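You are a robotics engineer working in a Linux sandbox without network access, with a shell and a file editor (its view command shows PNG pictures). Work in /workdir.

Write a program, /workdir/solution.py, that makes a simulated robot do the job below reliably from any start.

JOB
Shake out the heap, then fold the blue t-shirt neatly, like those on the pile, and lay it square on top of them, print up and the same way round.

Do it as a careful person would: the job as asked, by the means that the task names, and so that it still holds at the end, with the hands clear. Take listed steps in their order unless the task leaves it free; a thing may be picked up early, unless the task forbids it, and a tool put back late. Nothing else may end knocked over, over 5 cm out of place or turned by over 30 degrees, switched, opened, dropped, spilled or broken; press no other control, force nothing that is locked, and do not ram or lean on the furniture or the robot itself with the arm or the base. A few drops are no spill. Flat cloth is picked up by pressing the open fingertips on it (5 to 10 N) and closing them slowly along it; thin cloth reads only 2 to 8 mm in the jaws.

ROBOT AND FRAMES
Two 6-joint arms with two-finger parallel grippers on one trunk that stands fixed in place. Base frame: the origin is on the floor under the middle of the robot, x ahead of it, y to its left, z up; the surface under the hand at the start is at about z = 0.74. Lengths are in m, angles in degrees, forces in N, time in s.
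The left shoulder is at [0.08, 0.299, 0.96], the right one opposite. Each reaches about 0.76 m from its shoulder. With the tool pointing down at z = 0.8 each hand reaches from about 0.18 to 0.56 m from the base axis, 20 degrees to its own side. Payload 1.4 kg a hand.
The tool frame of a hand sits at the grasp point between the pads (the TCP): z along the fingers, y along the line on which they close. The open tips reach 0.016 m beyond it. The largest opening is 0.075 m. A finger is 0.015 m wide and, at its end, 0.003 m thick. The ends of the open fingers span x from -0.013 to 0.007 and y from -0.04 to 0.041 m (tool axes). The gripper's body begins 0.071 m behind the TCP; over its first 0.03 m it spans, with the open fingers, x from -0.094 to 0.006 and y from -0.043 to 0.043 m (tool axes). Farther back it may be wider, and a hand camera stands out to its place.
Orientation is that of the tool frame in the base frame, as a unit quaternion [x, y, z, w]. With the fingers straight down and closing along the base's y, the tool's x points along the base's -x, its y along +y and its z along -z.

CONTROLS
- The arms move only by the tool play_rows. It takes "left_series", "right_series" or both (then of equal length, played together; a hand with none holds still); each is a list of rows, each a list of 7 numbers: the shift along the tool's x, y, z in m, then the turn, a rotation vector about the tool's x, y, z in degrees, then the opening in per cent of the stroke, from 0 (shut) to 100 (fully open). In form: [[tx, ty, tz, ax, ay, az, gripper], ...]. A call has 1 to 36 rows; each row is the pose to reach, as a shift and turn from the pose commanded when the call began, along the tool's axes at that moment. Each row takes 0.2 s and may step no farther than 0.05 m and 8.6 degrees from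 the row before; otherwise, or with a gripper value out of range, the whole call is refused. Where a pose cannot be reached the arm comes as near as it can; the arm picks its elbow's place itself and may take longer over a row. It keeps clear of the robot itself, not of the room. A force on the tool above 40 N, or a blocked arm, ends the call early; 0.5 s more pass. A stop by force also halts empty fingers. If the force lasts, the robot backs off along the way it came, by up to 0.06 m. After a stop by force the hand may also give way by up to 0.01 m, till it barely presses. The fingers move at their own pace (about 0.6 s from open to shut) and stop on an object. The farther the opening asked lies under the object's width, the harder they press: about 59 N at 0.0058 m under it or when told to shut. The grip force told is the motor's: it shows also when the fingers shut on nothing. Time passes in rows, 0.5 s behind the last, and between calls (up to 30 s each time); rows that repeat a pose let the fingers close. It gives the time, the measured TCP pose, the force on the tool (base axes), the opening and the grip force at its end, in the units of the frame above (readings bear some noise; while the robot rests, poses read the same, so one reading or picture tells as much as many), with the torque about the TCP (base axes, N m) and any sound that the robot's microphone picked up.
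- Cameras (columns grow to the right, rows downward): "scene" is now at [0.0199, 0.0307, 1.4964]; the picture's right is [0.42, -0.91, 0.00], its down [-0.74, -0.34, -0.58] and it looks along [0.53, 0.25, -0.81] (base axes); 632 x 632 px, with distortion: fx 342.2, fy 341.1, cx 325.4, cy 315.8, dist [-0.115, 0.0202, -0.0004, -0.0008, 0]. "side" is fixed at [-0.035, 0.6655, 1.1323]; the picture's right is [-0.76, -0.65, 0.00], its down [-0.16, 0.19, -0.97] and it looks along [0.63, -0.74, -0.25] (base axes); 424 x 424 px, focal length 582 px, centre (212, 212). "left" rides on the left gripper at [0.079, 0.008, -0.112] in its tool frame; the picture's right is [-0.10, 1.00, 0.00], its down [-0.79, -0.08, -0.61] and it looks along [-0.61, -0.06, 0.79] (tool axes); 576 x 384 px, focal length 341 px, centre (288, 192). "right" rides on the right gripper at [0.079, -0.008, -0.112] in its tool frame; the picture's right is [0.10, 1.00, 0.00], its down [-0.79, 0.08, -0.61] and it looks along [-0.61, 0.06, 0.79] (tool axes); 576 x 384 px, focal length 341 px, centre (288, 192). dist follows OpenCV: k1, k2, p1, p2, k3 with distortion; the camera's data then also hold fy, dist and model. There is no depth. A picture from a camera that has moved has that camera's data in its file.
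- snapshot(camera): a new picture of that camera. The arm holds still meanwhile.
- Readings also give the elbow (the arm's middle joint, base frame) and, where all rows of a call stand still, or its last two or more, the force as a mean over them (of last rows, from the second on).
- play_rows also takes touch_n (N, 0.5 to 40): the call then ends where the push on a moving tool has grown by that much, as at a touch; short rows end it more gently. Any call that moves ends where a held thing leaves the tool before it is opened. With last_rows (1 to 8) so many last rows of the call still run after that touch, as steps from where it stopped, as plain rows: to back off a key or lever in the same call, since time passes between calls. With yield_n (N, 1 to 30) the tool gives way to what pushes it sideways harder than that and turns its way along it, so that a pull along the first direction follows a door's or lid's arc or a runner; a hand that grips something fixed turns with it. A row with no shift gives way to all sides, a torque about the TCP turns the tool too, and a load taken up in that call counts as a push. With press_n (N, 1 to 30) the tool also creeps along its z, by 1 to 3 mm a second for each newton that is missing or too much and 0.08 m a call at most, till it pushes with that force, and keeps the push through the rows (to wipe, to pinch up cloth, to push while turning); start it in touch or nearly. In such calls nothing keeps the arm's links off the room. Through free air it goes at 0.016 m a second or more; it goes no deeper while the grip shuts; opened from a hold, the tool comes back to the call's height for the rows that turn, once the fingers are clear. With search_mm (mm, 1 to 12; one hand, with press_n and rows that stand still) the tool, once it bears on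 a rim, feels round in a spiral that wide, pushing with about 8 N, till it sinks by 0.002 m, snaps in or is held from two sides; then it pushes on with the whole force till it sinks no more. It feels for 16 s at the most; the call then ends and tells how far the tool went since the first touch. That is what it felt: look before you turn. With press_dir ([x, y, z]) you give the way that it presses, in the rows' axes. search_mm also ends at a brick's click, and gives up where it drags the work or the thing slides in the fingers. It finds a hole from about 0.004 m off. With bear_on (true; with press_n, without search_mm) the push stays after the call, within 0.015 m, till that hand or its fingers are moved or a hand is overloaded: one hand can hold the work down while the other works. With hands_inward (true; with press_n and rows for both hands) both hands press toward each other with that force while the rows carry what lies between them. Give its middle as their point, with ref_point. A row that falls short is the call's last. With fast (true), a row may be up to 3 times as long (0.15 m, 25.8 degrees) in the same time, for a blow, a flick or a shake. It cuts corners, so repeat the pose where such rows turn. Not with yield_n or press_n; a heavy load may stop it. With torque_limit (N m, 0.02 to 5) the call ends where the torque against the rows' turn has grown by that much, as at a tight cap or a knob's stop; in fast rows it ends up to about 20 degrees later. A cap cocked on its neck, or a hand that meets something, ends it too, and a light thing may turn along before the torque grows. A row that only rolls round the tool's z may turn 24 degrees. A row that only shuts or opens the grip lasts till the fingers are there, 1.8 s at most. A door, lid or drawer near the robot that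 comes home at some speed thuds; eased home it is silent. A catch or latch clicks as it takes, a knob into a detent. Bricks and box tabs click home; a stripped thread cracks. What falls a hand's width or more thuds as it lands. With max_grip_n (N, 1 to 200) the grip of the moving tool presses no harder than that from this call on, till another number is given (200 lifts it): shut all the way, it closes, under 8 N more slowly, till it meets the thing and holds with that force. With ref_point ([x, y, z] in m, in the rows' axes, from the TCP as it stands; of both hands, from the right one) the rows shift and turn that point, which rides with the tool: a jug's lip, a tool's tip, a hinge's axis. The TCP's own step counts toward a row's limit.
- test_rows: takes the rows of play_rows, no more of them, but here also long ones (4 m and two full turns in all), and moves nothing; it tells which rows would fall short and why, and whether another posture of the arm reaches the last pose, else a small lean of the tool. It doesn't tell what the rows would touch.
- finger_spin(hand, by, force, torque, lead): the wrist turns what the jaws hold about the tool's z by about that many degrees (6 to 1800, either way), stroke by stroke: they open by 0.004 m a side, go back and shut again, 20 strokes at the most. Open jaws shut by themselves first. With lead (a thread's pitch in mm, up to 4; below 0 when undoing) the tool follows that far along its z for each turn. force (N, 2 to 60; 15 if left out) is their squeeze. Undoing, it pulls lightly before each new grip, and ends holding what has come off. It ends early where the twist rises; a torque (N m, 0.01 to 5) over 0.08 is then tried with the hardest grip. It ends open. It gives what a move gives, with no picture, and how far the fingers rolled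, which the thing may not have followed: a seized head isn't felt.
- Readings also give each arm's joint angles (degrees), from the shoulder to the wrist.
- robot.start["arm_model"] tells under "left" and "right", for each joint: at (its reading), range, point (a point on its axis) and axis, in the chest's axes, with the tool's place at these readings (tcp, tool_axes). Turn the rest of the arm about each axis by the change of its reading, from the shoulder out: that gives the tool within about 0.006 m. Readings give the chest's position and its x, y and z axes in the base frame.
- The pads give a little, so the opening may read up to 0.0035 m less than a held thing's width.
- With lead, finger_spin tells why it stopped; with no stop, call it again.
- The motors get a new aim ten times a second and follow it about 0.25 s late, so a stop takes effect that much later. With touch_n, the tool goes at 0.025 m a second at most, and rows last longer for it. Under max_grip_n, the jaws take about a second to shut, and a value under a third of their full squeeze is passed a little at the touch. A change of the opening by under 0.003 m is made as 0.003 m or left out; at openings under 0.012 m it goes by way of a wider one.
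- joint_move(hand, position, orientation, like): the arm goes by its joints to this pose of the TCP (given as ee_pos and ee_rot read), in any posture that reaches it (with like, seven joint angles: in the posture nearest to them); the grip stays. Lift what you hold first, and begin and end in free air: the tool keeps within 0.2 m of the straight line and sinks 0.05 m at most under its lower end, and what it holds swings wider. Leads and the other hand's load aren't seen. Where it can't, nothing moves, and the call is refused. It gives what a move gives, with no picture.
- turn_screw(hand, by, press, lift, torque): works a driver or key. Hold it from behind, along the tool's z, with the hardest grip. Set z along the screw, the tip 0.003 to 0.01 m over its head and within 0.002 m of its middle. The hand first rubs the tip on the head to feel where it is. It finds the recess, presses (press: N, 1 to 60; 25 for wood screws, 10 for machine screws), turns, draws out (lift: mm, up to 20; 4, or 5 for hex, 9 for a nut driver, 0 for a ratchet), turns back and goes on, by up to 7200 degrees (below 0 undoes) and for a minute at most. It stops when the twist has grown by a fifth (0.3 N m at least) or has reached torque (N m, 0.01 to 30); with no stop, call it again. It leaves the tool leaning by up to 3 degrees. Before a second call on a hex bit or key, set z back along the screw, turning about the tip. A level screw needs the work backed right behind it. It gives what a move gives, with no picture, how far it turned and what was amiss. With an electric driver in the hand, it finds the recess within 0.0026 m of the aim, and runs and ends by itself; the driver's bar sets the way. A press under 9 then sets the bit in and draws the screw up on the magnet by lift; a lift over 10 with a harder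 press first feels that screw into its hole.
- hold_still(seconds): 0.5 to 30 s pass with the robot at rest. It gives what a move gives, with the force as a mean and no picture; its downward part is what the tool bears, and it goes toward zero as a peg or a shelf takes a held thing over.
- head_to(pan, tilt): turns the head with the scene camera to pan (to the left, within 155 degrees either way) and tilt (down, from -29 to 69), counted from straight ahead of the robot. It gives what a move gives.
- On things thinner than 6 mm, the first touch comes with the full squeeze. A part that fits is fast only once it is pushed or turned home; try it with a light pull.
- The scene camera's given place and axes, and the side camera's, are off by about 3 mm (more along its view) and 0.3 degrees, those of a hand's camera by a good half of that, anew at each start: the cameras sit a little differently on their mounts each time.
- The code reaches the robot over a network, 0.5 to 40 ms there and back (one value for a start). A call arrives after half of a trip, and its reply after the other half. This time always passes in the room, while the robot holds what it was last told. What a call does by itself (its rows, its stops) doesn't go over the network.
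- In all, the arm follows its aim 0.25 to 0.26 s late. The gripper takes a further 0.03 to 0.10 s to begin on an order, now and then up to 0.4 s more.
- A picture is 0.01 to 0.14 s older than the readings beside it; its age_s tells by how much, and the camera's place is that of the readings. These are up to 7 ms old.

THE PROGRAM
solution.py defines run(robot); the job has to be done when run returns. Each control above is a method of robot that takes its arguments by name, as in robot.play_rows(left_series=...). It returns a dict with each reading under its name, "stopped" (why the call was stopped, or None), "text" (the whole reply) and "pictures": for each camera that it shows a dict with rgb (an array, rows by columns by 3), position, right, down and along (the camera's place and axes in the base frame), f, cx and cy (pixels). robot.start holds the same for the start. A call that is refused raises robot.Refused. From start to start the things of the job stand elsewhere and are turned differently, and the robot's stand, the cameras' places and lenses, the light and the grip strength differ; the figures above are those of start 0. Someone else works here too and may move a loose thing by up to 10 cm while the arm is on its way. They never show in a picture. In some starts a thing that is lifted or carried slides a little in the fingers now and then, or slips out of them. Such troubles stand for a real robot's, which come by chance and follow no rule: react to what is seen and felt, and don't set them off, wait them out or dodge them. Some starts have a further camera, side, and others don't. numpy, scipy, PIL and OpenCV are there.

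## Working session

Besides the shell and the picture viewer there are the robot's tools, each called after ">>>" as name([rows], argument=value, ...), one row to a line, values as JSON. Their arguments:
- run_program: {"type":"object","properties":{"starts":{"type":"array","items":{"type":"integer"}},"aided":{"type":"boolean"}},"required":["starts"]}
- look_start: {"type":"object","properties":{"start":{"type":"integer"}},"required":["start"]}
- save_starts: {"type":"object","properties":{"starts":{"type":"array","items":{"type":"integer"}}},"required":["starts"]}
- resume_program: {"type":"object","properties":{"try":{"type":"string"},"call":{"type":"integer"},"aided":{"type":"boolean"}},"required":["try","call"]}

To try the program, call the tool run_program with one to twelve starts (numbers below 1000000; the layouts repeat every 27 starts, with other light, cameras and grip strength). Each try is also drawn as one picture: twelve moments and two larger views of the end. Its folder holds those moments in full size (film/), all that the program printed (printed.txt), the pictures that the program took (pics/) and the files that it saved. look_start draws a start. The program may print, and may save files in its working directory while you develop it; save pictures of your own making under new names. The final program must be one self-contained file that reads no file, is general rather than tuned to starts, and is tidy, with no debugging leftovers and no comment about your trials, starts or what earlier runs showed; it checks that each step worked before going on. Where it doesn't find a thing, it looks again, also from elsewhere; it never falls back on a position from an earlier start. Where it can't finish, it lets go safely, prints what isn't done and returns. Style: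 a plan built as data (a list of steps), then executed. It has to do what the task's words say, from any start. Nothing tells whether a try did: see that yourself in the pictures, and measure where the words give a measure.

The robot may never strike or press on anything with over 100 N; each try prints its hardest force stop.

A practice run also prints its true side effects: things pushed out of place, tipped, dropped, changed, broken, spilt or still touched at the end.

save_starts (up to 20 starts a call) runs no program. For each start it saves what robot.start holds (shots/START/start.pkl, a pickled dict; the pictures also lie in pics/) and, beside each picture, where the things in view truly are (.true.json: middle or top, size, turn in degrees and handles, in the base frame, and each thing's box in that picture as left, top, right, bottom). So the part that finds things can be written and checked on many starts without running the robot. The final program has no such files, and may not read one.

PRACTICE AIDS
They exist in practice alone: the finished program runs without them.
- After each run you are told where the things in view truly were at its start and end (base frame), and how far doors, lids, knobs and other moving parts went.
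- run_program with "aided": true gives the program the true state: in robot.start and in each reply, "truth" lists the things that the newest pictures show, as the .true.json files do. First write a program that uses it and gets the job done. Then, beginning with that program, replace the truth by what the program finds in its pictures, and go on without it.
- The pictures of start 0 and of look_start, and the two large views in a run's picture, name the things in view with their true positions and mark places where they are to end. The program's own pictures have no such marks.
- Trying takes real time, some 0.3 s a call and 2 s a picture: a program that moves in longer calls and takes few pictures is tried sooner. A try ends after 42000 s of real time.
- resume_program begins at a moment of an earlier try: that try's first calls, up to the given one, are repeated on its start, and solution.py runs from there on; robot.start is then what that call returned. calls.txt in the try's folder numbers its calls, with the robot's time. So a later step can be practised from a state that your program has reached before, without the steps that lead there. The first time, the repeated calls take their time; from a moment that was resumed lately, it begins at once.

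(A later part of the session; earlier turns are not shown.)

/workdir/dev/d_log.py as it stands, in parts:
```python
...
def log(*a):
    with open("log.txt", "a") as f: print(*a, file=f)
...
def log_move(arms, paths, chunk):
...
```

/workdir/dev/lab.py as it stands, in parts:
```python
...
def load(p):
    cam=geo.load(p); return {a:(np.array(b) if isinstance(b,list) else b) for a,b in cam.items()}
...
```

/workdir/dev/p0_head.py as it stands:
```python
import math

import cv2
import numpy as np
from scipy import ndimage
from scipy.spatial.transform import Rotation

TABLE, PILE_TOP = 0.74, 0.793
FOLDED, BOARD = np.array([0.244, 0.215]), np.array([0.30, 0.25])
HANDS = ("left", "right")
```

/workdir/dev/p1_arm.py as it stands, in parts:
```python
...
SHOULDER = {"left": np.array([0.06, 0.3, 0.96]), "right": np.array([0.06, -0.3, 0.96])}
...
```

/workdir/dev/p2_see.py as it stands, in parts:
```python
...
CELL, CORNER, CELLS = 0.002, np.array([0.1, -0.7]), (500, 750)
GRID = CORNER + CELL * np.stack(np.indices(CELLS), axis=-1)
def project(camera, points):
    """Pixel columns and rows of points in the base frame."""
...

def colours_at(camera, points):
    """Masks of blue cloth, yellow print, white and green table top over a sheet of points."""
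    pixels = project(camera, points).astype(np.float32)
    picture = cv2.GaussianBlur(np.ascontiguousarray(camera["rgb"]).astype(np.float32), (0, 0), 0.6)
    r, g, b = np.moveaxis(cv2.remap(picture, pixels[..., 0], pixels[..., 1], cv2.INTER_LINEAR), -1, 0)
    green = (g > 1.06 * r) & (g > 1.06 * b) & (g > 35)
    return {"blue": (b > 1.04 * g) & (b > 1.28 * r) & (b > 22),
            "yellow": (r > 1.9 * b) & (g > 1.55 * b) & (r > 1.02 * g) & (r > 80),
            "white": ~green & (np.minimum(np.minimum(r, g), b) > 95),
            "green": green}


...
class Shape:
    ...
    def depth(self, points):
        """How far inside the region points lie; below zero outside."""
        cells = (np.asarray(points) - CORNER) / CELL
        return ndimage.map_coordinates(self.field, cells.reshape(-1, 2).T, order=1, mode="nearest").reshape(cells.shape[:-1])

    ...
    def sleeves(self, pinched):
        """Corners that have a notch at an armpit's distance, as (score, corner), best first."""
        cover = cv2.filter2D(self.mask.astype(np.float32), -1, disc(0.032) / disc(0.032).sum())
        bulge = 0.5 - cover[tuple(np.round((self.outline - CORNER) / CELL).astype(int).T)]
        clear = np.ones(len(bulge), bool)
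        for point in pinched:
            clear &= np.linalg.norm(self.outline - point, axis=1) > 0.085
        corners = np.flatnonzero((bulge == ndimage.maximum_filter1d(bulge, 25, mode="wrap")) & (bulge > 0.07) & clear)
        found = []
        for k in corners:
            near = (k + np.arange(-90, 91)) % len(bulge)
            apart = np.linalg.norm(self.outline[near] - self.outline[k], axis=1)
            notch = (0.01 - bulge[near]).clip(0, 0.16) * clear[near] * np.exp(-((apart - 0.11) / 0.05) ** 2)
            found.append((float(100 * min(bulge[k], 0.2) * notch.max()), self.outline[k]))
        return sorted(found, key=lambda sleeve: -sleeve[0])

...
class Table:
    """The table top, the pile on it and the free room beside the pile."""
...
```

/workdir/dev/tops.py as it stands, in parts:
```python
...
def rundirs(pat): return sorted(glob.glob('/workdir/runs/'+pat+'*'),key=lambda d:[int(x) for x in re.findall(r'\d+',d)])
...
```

```bash
cd /workdir; python3 - <<'E'
s=open('dev/p2_see.py').read()
s=s.replace('''def colours_at(camera, points):
    """Masks of blue cloth, yellow print, white and green table top over a sheet of points."""
    pixels = project(camera, points).astype(np.float32)
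    picture = cv2.GaussianBlur(np.ascontiguousarray(camera["rgb"]).astype(np.float32), (0, 0), 0.6)
    r, g, b = np.moveaxis(cv2.remap(picture, pixels[..., 0], pixels[..., 1], cv2.INTER_LINEAR), -1, 0)
''','''def sample(camera, points):
    pixels = project(camera, points).astype(np.float32)
    picture = cv2.GaussianBlur(np.ascontiguousarray(camera["rgb"]).astype(np.float32), (0, 0), 0.6)
    return cv2.remap(picture, pixels[..., 0], pixels[..., 1], cv2.INTER_LINEAR)


def white_balance(camera):
    """Gains that give the green table top its standard colour."""
    colours = sample(camera, np.dstack([GRID, np.full(CELLS, TABLE)])[100:340:4, 250:600:4]).reshape(-1, 3)
    greens = colours[(colours[:, 1] > colours[:, 0]) & (colours[:, 1] > 1.05 * colours[:, 2])]
    return np.array([120.0, 148.0, 118.0]) / np.median(greens, axis=0) if len(greens) > 200 else np.ones(3)


def colours_at(camera, points):
    """Masks of blue cloth, yellow print, white and green table top over a sheet of points."""
    r, g, b = np.moveaxis(sample(camera, points) * white_balance(camera), -1, 0)
''')
s=s.replace("green = (g > 1.06 * r) & (g > 1.06 * b) & (g > 35)","green = (g > 1.1 * r) & (g > 1.06 * b) & (g > 35)")
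s=s.replace('''"white": ~green & (np.minimum(np.minimum(r, g), b) > 95),''','''"white": (g < 1.1 * r) & (np.minimum(np.minimum(r, g), b) > 105),''')
s=s.replace("bulge = 0.5 - cover[","bulge = 0.52 - cover[")
open('dev/p2_see.py','w').write(s)
E
cat > tmp/v2.py <<'E'
exec(open('/workdir/dev/lab.py').read())
def search(T,cloth,hands,side,angles):
    X,Y,A=np.meshgrid(np.arange(0.2,0.7,0.005),np.arange(-0.3,0.6,0.005),angles,indexing='ij')
    O=np.stack([X,Y],-1).reshape(-1,2); A=np.radians(A.ravel())
    def at(p): x,y=p[0],p[1]*side; return O+np.stack([x*np.cos(A)-y*np.sin(A),x*np.sin(A)+y*np.cos(A)],-1)
    m=[T.free.depth(at(p))+0.005 for p in cloth]; names=[f'cloth{p}' for p in cloth]
    for h,p,xmin in hands:
        q=at(p); m+=[0.66-np.linalg.norm(q-SHOULDER[h][:2],axis=1),q[:,0]-xmin]; names+=[f'{h}{p}',f'plate{p}']
    m=np.array(m); k=np.argmax(m.min(0)); o=np.argsort(m[:,k])[:4]
    return O[k],round(np.degrees(A[k])),round(m[:,k].min(),3),[names[i] for i in o]
cloth=[(0,0.057),(0,-0.057),(0.02,0.1075),(0.02,-0.1075),(0.47,-0.1075),(0.47,0.17),(0.125,0.262),(0.21,0.2),(0.235,-0.1075)]
for d in rundirs('009'):
    k=int(d.split('start')[-1])
    if k not in (8,15,23,1001,1002,1004,1015): continue
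    T=Table(load(sorted(glob.glob(d+'/pics/*scene.png'))[2]))
    for name,S,H,side,ang in (('collar-right','right','left',-1,np.arange(40,150,3)),('collar-left','left','right',1,np.arange(-140,-30,3))):
        hands=[(S,(0.125,0.245),0.25),(S,(0.125,-0.19),0.185),(H,(0.458,0.158),0.25),(H,(0.458,-0.15),0.225)]
        G=[('right',(0.03,-0.095),0.25),('right',(0.455,-0.095),0.25),('left',(0.03,0.095),0.25),('left',(0.455,0.095),0.25)]
        G2=[('right',(0.03,-0.095),0.25),('left',(0.03,0.095),0.25)] if side<0 else [('right',(0.455,-0.095),0.25),('left',(0.455,0.095),0.25)]
        print(k,name,'full',*search(T,cloth,hands+G,side,ang)); print(k,name,'shift',*search(T,cloth,hands+G2,side,ang))
E
python3 tmp/v2.py
```

```text
8 collar-right full [ 0.425 -0.095] 94 -0.035 ['cloth(0.02, -0.1075)', 'right(0.455, -0.095)', 'right(0.125, 0.245)', 'cloth(0, -0.057)']
8 collar-right shift [0.345 0.005] 64 0.02 ['right(0.125, 0.245)', 'cloth(0.125, 0.262)', 'plate(0.03, -0.095)', 'cloth(0, -0.057)']
8 collar-left full [0.335 0.385] -71 0.005 ['right(0.03, -0.095)', 'plate(0.03, -0.095)', 'cloth(0.47, -0.1075)', 'cloth(0.47, 0.17)']
8 collar-left shift [0.435 0.5  ] -92 0.041 ['left(0.125, 0.245)', 'cloth(0.47, -0.1075)', 'right(0.458, 0.158)', 'plate(0.458, -0.15)']
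15 collar-right full [ 0.415 -0.075] 97 -0.036 ['right(0.455, -0.095)', 'right(0.125, 0.245)', 'cloth(0.02, -0.1075)', 'plate(0.458, -0.15)']
15 collar-right shift [0.345 0.   ] 64 0.021 ['cloth(0, -0.057)', 'right(0.125, 0.245)', 'plate(0.03, -0.095)', 'cloth(0.02, -0.1075)']
15 collar-left full [0.345 0.38 ] -71 0.005 ['right(0.458, 0.158)', 'right(0.03, -0.095)', 'cloth(0.47, -0.1075)', 'cloth(0.47, 0.17)']
15 collar-left shift [0.435 0.505] -92 0.04 ['right(0.458, 0.158)', 'left(0.125, 0.245)', 'cloth(0.47, -0.1075)', 'plate(0.458, -0.15)']
23 collar-right full [ 0.415 -0.075] 97 -0.036 ['right(0.455, -0.095)', 'right(0.125, 0.245)', 'cloth(0.02, -0.1075)', 'plate(0.458, -0.15)']
23 collar-right shift [0.335 0.035] 61 0.016 ['plate(0.03, -0.095)', 'cloth(0.125, 0.262)', 'right(0.125, 0.245)', 'left(0.458, 0.158)']
23 collar-left full [0.33  0.395] -71 -0.003 ['right(0.03, -0.095)', 'cloth(0.47, 0.17)', 'plate(0.03, -0.095)', 'plate(0.125, -0.19)']
23 collar-left shift [0.435 0.5  ] -92 0.041 ['left(0.125, 0.245)', 'cloth(0.47, -0.1075)', 'right(0.458, 0.158)', 'cloth(0.47, 0.17)']
1001 collar-right full [ 0.375 -0.17 ] 85 0.01 ['cloth(0, -0.057)', 'plate(0.125, -0.19)', 'cloth(0, 0.057)', 'right(0.455, -0.095)']
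1001 collar-right shift [ 0.37 -0.12] 70 0.039 ['right(0.125, 0.245)', 'plate(0.03, -0.095)', 'cloth(0, 0.057)', 'left(0.458, 0.158)']
1001 collar-left full [0.4   0.315] -89 0.027 ['right(0.03, -0.095)', 'plate(0.125, -0.19)', 'cloth(0.47, -0.1075)', 'plate(0.458, -0.15)']
1001 collar-left shift [0.415 0.38 ] -86 0.049 ['plate(0.125, -0.19)', 'left(0.125, 0.245)', 'cloth(0.47, -0.1075)', 'left(0.455, 0.095)']
1002 collar-right full [ 0.395 -0.145] 91 0.008 ['cloth(0, 0.057)', 'right(0.455, -0.095)', 'plate(0.458, -0.15)', 'right(0.125, 0.245)']
1002 collar-right shift [ 0.375 -0.1  ] 70 0.027 ['right(0.125, 0.245)', 'cloth(0.02, 0.1075)', 'cloth(0.02, -0.1075)', 'cloth(0, 0.057)']
1002 collar-left full [0.38  0.335] -80 0.023 ['cloth(0.47, -0.1075)', 'right(0.03, -0.095)', 'cloth(0.02, -0.1075)', 'left(0.455, 0.095)']
1002 collar-left shift [0.415 0.385] -86 0.049 ['plate(0.125, -0.19)', 'cloth(0.47, 0.17)', 'left(0.125, 0.245)', 'left(0.455, 0.095)']
1004 collar-right full [ 0.395 -0.145] 91 0.008 ['cloth(0, -0.057)', 'right(0.455, -0.095)', 'cloth(0, 0.057)', 'plate(0.458, -0.15)']
1004 collar-right shift [ 0.365 -0.095] 70 0.035 ['right(0.125, 0.245)', 'plate(0.03, -0.095)', 'cloth(0, 0.057)', 'cloth(0.02, 0.1075)']
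1004 collar-left full [0.36 0.35] -74 0.023 ['cloth(0.47, -0.1075)', 'right(0.03, -0.095)', 'plate(0.125, -0.19)', 'plate(0.03, -0.095)']
1004 collar-left shift [0.415 0.375] -86 0.049 ['plate(0.125, -0.19)', 'left(0.125, 0.245)', 'left(0.455, 0.095)', 'cloth(0.47, -0.1075)']
1015 collar-right full [ 0.39 -0.14] 91 0.004 ['cloth(0.02, 0.1075)', 'cloth(0, 0.057)', 'right(0.455, -0.095)', 'plate(0.458, -0.15)']
1015 collar-right shift [ 0.37  -0.075] 67 0.025 ['left(0.458, 0.158)', 'right(0.125, 0.245)', 'cloth(0.02, -0.1075)', 'cloth(0.02, 0.1075)']
1015 collar-left full [0.38  0.335] -80 0.027 ['right(0.03, -0.095)', 'left(0.455, 0.095)', 'plate(0.125, -0.19)', 'cloth(0.02, -0.1075)']
1015 collar-left shift [0.415 0.395] -86 0.049 ['plate(0.125, -0.19)', 'cloth(0.47, 0.17)', 'left(0.125, 0.245)', 'right(0.458, 0.158)']
```

```bash
cd /workdir; python3 - <<'E'
import pickle,glob,re,collections
seen=collections.Counter()
for f in glob.glob('runs/00[3-6]*/log.txt')+glob.glob('runs/00[3-6]*/printed.txt'):
    for l in open(f):
        if 'TEXT' in l or 'stop=' in l and 'stop=None' not in l:
            k=re.sub(r'[-\d.]+','#',l)[:260]
            if not seen[k] and len(seen)<14: print(l.strip()[:420])
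            seen[k]+=1
E
python3 -c "
import pickle; s=pickle.load(open('/workdir/shots/0/start.pkl','rb')); print(s.keys()); print({k:type(v) for k,v in s['pictures']['scene'].items()})"
```

```text
#21 t=38.7 real=657 rows=6 stop=stopped in row 6 (right hand): the force on the tool passed its limit at 40 N (the readings are from after the stop); the commanded pose is now the measured one gap=0.163
TEXT ['stops so far: 1, the hardest at 40 N', 'stopped in row 6 (right hand): the force on the tool passed its limit at 40 N (the readings are from after the stop); the commanded pose is now the measured one']
dict_keys(['stopped', 'text', 'time', 'left_ee_pos', 'left_ee_rot', 'left_wrist_force', 'left_moment', 'left_gripper_width', 'left_gripper_force', 'left_joint angles', 'left_elbow', 'right_ee_pos', 'right_ee_rot', 'right_wrist_force', 'right_moment', 'right_gripper_width', 'right_gripper_force', 'right_joint angles', 'right_elbow', 'chest position', 'chest axes', 'head pan, tilt', 'pictures', 'arm_model'])
{'position': <class 'numpy.ndarray'>, 'right': <class 'numpy.ndarray'>, 'down': <class 'numpy.ndarray'>, 'along': <class 'numpy.ndarray'>, 'f': <class 'float'>, 'cx': <class 'float'>, 'cy': <class 'float'>, 'fy': <class 'float'>, 'dist': <class 'numpy.ndarray'>, 'model': <class 'str'>, 'age_s': <class 'float'>, 'rgb': <class 'numpy.ndarray'>}
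```

```bash
cd /workdir; grep -rh "out of reach" runs/*/log.txt runs/*/printed.txt runs/*/calls.txt 2>/dev/null | cut -c1-400 | head -8; python3 -c "
import pickle; s=pickle.load(open('/workdir/shots/0/start.pkl','rb')); print(s['text'][:1500])"
```

```text
time: 0.0
left_ee_pos: [0.2683, 0.287, 1.0224]
left_ee_rot: [0.008, 1.0, 0.001, 0.001]
left_wrist_force: [0.6, 0.2, -0.3]
left_moment: [-0.03, -0.01, -0.01]
left_gripper_width: 0.075
left_gripper_force: 0.1
left_joint angles: [3.1, -3.7, 0.0, 98.5, 85.1, 90.1, 2.2]
left_elbow: [0.0631, 0.3, 1.2231]
right_ee_pos: [0.2706, 0.0409, 0.984]
right_ee_rot: [-0.008, 1.0, 0.01, 0.009]
right_wrist_force: [0.4, 1.0, 0.4]
right_moment: [0.0, 0.02, -0.01]
right_gripper_width: 0.075
right_gripper_force: 0.1
right_joint angles: [53.4, 35.3, 0.0, 57.2, 86.1, 90.1, 52.4]
right_elbow: [0.1631, -0.1618, 1.1761]
chest position: [-0.0, -0.0001, 0.96]
chest axes: [[1.0, -0.0004, 0.0], [0.0004, 1.0, 0.0], [0.0, 0.0, 1.0]]
head pan, tilt: [25.0, 54.4]
```

```bash
cd /workdir; cp dev/p1_arm.py dev/p1_old.py; cat > dev/p1_arm.py <<'E'
class Trouble(Exception):
    """A step did not work out."""


def heading(vector):
    return math.degrees(math.atan2(vector[1], vector[0]))


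def unit(angle):
    return np.array([math.cos(math.radians(angle)), math.sin(math.radians(angle))])


def wrap(angle):
    return (angle + 180) % 360 - 180


def distance(a, b):
    return float(np.linalg.norm(np.asarray(a) - b))


# ---------------------------------------------------------------- arm geometry
# A pose is (x, y, z, yaw, tilt): the jaws close along a level line, and the fingers lean by tilt
# from straight down toward the heading yaw. These functions take one pose or rows of poses.

SHOULDER = {"left": np.array([0.06, 0.3, 0.96]), "right": np.array([0.06, -0.3, 0.96])}
UPPER_ARM, FOREARM, FOREARM_BEND = 0.264, math.hypot(0.245, 0.06), math.atan2(0.06, 0.245)
JOINT_LOW, JOINT_HIGH = np.array([-140, -60, 6, -82, 10, -110]), np.array([140, 110, 164, 82, 170, 110])
PLATE_LOW, PLATE_HIGH = np.array([-0.3, -0.42, 0.765]), np.array([0.157, 0.42, 0.842])
HAND_POINTS = np.array([[0, 0, 0], [-0.02, 0, -0.045], [-0.042, 0, -0.09], [-0.044, 0, -0.13], [0.079, 0, -0.112]])
RADII_AT_PLATE = np.array([0.04] * 4 + [0.069] * 2 + [0.033, 0.059, 0.059, 0.068, 0.03])
RADII_AT_ARM = np.array([0.075, 0.051, 0.051, 0.051, 0.03, 0.064, 0.025, 0.028, 0.039, 0.044, 0.008])
PINCH_REACH = 0.66


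def tool_axes(yaw, tilt):
    cy, sy, ct, st = (f(np.radians(a)) for a in (yaw, tilt) for f in (np.cos, np.sin))
    return np.stack([np.stack(row, axis=-1) for row in
                     ([-cy * ct, -sy, cy * st], [-sy * ct, cy, sy * st], [-st, 0 * st, -ct])], axis=-2)


def solve_arm(hand, poses):
    """Joint angles, spare reach, and points along the forearm and hand."""
    axes = tool_axes(poses[:, 3], poses[:, 4])
    x, y, z = np.moveaxis(axes, -1, 0)
    wrist = poses[:, :3] - 0.1663 * z - 0.044 * x - SHOULDER[hand]
    swing = np.arctan2(wrist[:, 1], wrist[:, 0])
    out, up = np.stack([np.cos(swing), np.sin(swing), 0 * swing], axis=-1), np.array([0.0, 0.0, 1.0])
    aside = np.arcsin(np.clip(z[:, 1] * out[:, 0] - z[:, 0] * out[:, 1], -1, 1))
    pitch = np.arctan2(-z[:, 2], (z * out).sum(axis=1))
    r, h = (wrist * out).sum(axis=1) - 0.02 - 0.074 * np.cos(pitch), wrist[:, 2] + 0.074 * np.sin(pitch)
    d = np.clip(np.hypot(r, h), 0.02, UPPER_ARM + FOREARM - 1e-6)
    upper = np.arctan2(h, r) + np.arccos((UPPER_ARM**2 + d * d - FOREARM**2) / (2 * UPPER_ARM * d))
    fore = upper - np.arccos((d * d - UPPER_ARM**2 - FOREARM**2) / (2 * UPPER_ARM * FOREARM)) - FOREARM_BEND
    level = -out * np.sin(pitch)[:, None] - up * np.cos(pitch)[:, None]
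    roll = np.arctan2(-(y * level).sum(axis=1), (x * level).sum(axis=1))
    joints = np.degrees(np.stack([swing, np.pi / 2 - upper, upper - fore, pitch + fore, np.pi / 2 + aside, roll], axis=-1))
    elbow = out * (0.02 + UPPER_ARM * np.cos(upper))[:, None] + up * UPPER_ARM * np.sin(upper)[:, None]
    forearm_end = out * (r + 0.02)[:, None] + up * h[:, None]
    arm = np.stack([elbow + t * (forearm_end - elbow) for t in (0, 0.25, 0.5, 0.75, 1)] + [wrist], axis=1)
    points = np.concatenate([SHOULDER[hand] + arm, poses[:, None, :3] + np.einsum("kj,nij->nki", HAND_POINTS, axes)], axis=1)
    return joints, UPPER_ARM + FOREARM - np.hypot(r, h), points


def allowed(hand, poses):
    """Which poses are in reach and keep the hand off the table, the base plate and its own shoulder."""
    joints, spare, points = solve_arm(hand, poses)
    to_plate = np.linalg.norm(points - np.clip(points, PLATE_LOW, PLATE_HIGH), axis=-1) - RADII_AT_PLATE
    return ((spare > 0.006) & np.all((joints > JOINT_LOW) & (joints < JOINT_HIGH), axis=1)
            & (to_plate.min(axis=1) > 0.008) & (points[:, -1, 2] > TABLE + 0.022)
            & (np.linalg.norm(points[:, 4:] - SHOULDER[hand], axis=-1).min(axis=1) > 0.11))


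def arm_gaps(left_poses, right_poses):
    """The gap between the arms for each left pose (rows) with each right pose (columns)."""
    left, right = solve_arm("left", left_poses)[2], solve_arm("right", right_poses)[2]
    gaps = cdist(left.reshape(-1, 3), right.reshape(-1, 3)).reshape(*left.shape[:2], *right.shape[:2])
    return (gaps - RADII_AT_ARM[:, None, None] - RADII_AT_ARM).min(axis=(1, 3))


CHANGES = np.array(sorted(((0, 0, 0, yaw, tilt) for yaw in range(-120, 121, 6) for tilt in range(-120, 121, 3)),
                          key=lambda change: math.hypot(change[3], change[4])), float)


def near_poses(hand, pose):
    """Allowed poses at this place, the least turned first; if there are none, at the nearest place with some."""
    pose = np.array(pose, float)
    for _ in range(50):
        options = pose + CHANGES
        options = options[(options[:, 4] > -16) & (options[:, 4] < 125)]
        options = options[allowed(hand, options)]
        if len(options):
            return options
        away = pose[:2] - SHOULDER[hand][:2]
        pose[:2] += 0.004 * (-away / np.linalg.norm(away) if np.linalg.norm(away) > 0.62 else unit(0))
    raise Trouble(f"the {hand} hand cannot reach its place")


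def facing(hand, point, z, tilt=8.0):
    """A pose over a point with the hand facing away from its shoulder."""
    return np.array([point[0], point[1], z, heading(np.asarray(point[:2]) - SHOULDER[hand][:2]), tilt])


# ---------------------------------------------------------------- moving

class Arms:
    """Plays paths of poses and keeps track of what each hand was last told."""

    def __init__(self, robot):
        self.robot, self.reading = robot, robot.start
        self.pose, self.frame, self.unsure = {}, {}, set()
        self.opening = {hand: 100.0 if self.width(hand) > 0.01 else 0.0 for hand in HANDS}
        for hand in HANDS:
            self.adopt_reading(hand)

    def position(self, hand):
        return np.array(self.reading[hand + "_ee_pos"])

    def width(self, hand):
        return self.reading[hand + "_gripper_width"]

    def adopt_reading(self, hand):
        axes = Rotation.from_quat(self.reading[hand + "_ee_rot"]).as_matrix()
        yaw = heading([axes[1, 1], -axes[0, 1]])
        self.pose[hand] = np.array([*self.position(hand), yaw, heading([-axes[2, 2], axes[:2, 2] @ unit(yaw)])])
        self.frame[hand] = (self.position(hand), axes)
        self.unsure.add(hand)

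    def assume(self, hand, pose):
        self.pose[hand], self.frame[hand] = np.array(pose[:5]), (np.array(pose[:3]), tool_axes(*pose[3:5]))

    def anchor(self, hand):
        """Tells a hand its pose outright, so that later shifts start from a known place."""
        turn = Rotation.from_matrix(self.frame[hand][1]).as_quat()
        self.reading = self.robot.joint_move(hand=hand, position=self.pose[hand][:3].tolist(), orientation=turn.tolist())
        self.unsure.discard(hand)

    def resolved(self, wishes):
        """Allowed poses near the wished ones that keep the arms apart, and the gap between the arms."""
        poses = {hand: np.array(wishes.get(hand, self.pose[hand]), float)[None] for hand in HANDS}
        if all(allowed(hand, poses[hand])[0] for hand in wishes) and arm_gaps(*poses.values()) > 0.035:
            return {hand: poses[hand][0] for hand in wishes}, 0.035
        options = {hand: near_poses(hand, poses[hand][0]) if hand in wishes else poses[hand] for hand in HANDS}
        for stride in (1, 5):
            left, right = (options[hand][:60 * stride:stride] for hand in HANDS)
            gaps = arm_gaps(left, right)
            if gaps.max() > 0.035:
                break
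        turned = [np.linalg.norm((some - poses[hand])[:, 3:], axis=1) for hand, some in zip(HANDS, (left, right))]
        cost = np.hypot(turned[0][:, None], turned[1]) + 3000 * np.maximum(0.035 - gaps, 0)
        i, j = np.unravel_index(np.argmin(cost), cost.shape)
        return {hand: pose for hand, pose in zip(HANDS, (left[i], right[j])) if hand in wishes}, gaps[i, j]

    def rows_through(self, paths, step, turn):
        """Pose and opening of each hand, row by row, along waypoints (pose, opening); None keeps what was."""
        def needed(a, b):
            return max(1, *(math.ceil(max(distance(a[hand][:3], b[hand][:3]) / step,
                                          distance(a[hand][3:5], b[hand][3:5]) / turn) - 0.03) for hand in a))

        def settled(row):
            poses = self.resolved({hand: state[:5] for hand, state in row.items()})[0]
            return {hand: np.append(poses[hand], row[hand][5]) for hand in row}

        def between(a, b, count):
            return [{hand: a[hand] + (b[hand] - a[hand]) * k / count for hand in a} for k in range(1, count + 1)]

        rows = [{hand: np.append(self.pose[hand], self.opening[hand]) for hand in paths}]
        for waypoint in zip(*paths.values()):
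            goal = {hand: np.append(rows[-1][hand][:5] if pose is None else pose, rows[-1][hand][5] if opening is None else opening)
                    for hand, (pose, opening) in zip(paths, waypoint)}
            if all(pose is None for pose, _ in waypoint):
                rows.append(goal)
                continue
            goal = settled(goal)
            for row in [settled(row) for row in between(rows[-1], goal, needed(rows[-1], goal))[:-1]] + [goal]:
                rows += between(rows[-1], row, needed(rows[-1], row))
        return rows[1:]

    def play(self, paths, speed=0.235):
        """Moves the named hands together through their waypoints."""
        fast = speed > 0.24
        rows = self.rows_through(paths, speed * 0.2, min(24.0, 34 * speed) if fast else 8.0)
        shortfalls = 0
        while rows:
            played = self.play_rows(rows[:36], fast)
            rows = rows[played:]
            if self.reading["stopped"]:
                raise Trouble(self.reading["stopped"])
            if "out of reach" in self.reading["text"]:
                shortfalls += 1
                if shortfalls > 4:
                    raise Trouble("an arm keeps falling short of its path")
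                if rows:
                    rows[:1] = self.rows_through({hand: [(state[:5], state[5])] for hand, state in rows[0].items()},
                                                 speed * 0.2, 8.0)

    def play_rows(self, rows, fast):
        """Plays rows in one call and returns how many of them were played."""
        series = {}
        for hand in rows[0]:
            origin, axes = self.frame[hand]
            series[hand + "_series"] = [
                [*((row[hand][:3] - origin) @ axes).tolist(),
                 *Rotation.from_matrix(axes.T @ tool_axes(*row[hand][3:5])).as_rotvec(degrees=True).tolist(),
                 float(np.clip(row[hand][5], 0, 100))] for row in rows]
        self.reading = self.robot.play_rows(**series, fast=fast)
        cut_short = self.reading["stopped"] or "out of reach" in self.reading["text"]
        last = len(rows) - 1
        if cut_short:
            last = int(np.argmin([sum(distance(row[hand][:3], self.position(hand)) for hand in row) for row in rows]))
        for hand, state in rows[last].items():
            self.opening[hand] = state[5]
            self.assume(hand, state)
        log_move(self, rows[0], rows)  # DEV
        if cut_short:
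            for hand in rows[0]:
                self.adopt_reading(hand)
        return last + 1

    def shifted(self, hand, shift=(0.0, 0.0), up=0.0):
        return self.pose[hand] + [shift[0], shift[1], up, 0, 0]
E
sed -i 's/^from scipy.spatial.transform import Rotation/from scipy.spatial.distance import cdist\nfrom scipy.spatial.transform import Rotation/' dev/p0_head.py
cat > tmp/an.py <<'E'
exec(open('/workdir/dev/lab.py').read())
P=[(p,t) for p,t in pickle.load(open('runs/006_start0/plate.pkl','rb')) if "robot's body" in t or 'every row' in t]
X=np.array([p for p,t in P]); bad=np.array(["robot's body" in t for p,t in P]); a=allowed('left',X)
print('bad but allowed',(a&bad).sum(),'ok but refused',(~a&~bad).sum(),len(X)); print(X[a&bad])
J,S,Pt=solve_arm('left',X); print(np.linalg.norm(Pt[:,4:]-SHOULDER['left'],axis=-1).min(1)[a&bad], J[a&bad])
Q=[q for q in pickle.load(open('runs/006_start10/pair.pkl','rb')) if 'other arm' in q[2] or 'every row' in q[2]]
bad=np.array(['other arm' in q[2] for q in Q]); g=np.array([arm_gaps(q[0]['left'][None],q[0]['right'][None])[0,0] for q in Q])
for lo in np.arange(-0.02,0.06,0.01):
    m=(g>=lo)&(g<lo+0.01); print(round(lo,2),m.sum(),bad[m].sum())
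t=time.time(); o=near_poses('left',[0.7,0.3,0.745,0,8]); print(o[0],len(o),time.time()-t)
for r in (0.5,0.55,0.6,0.63,0.66,0.68,0.7): print(r,near_poses('left',[0.06+r,0.3,0.74,0,8])[0],near_poses('left',[0.06+r,0.3,0.757,0,8])[0],near_poses('left',[0.06+r,0.3,0.805,0,8])[0])
print(near_poses('left',[0.9,0.3,1.05,0,80])[0],near_poses('left',[0.8,0.3,1.25,0,80])[0], allowed('left',np.array([[0.17,0.55,0.98,60,5.]])))
E
python3 tmp/an.py
```

```text
bad but allowed 1 ok but refused 47 624
[[ 0.166  0.247  0.92  28.843 31.311]]
[0.115] [[-50.463 -43.32  145.625  71.256 120.707 -77.536]]
-0.02 67 56
-0.01 59 36
0.0 60 19
0.01 69 10
0.02 65 5
0.03 60 1
0.04 56 0
0.05 26 0
[ 0.7    0.3    0.745  0.    38.   ] 38 0.003026247024536133
0.5 [0.56 0.3  0.74 0.   8.  ] [0.56  0.3   0.757 0.    8.   ] [0.56  0.3   0.805 0.    8.   ]
0.55 [ 0.61  0.3   0.74  0.   17.  ] [ 0.61   0.3    0.757  0.    17.   ] [ 0.61   0.3    0.805  0.    17.   ]
0.6 [ 0.66  0.3   0.74  0.   29.  ] [ 0.66   0.3    0.757  0.    29.   ] [ 0.66   0.3    0.805  0.    29.   ]
0.63 [ 0.69  0.3   0.74  0.   35.  ] [ 0.69   0.3    0.757  0.    35.   ] [ 0.69   0.3    0.805  0.    38.   ]
0.66 [ 0.72  0.3   0.74  0.   44.  ] [ 0.72   0.3    0.757  0.    44.   ] [ 0.72   0.3    0.805  0.    44.   ]
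0.68 [ 0.724  0.3    0.74   0.    44.   ] [ 0.74   0.3    0.757  0.    50.   ] [ 0.74   0.3    0.805  0.    50.   ]
0.7 [ 0.724  0.3    0.74   0.    44.   ] [ 0.744  0.3    0.757  0.    50.   ] [ 0.76   0.3    0.805  0.    56.   ]
[  0.828   0.3     1.05    0.    104.   ] [  0.776   0.3     1.25    0.    122.   ] [ True]
```

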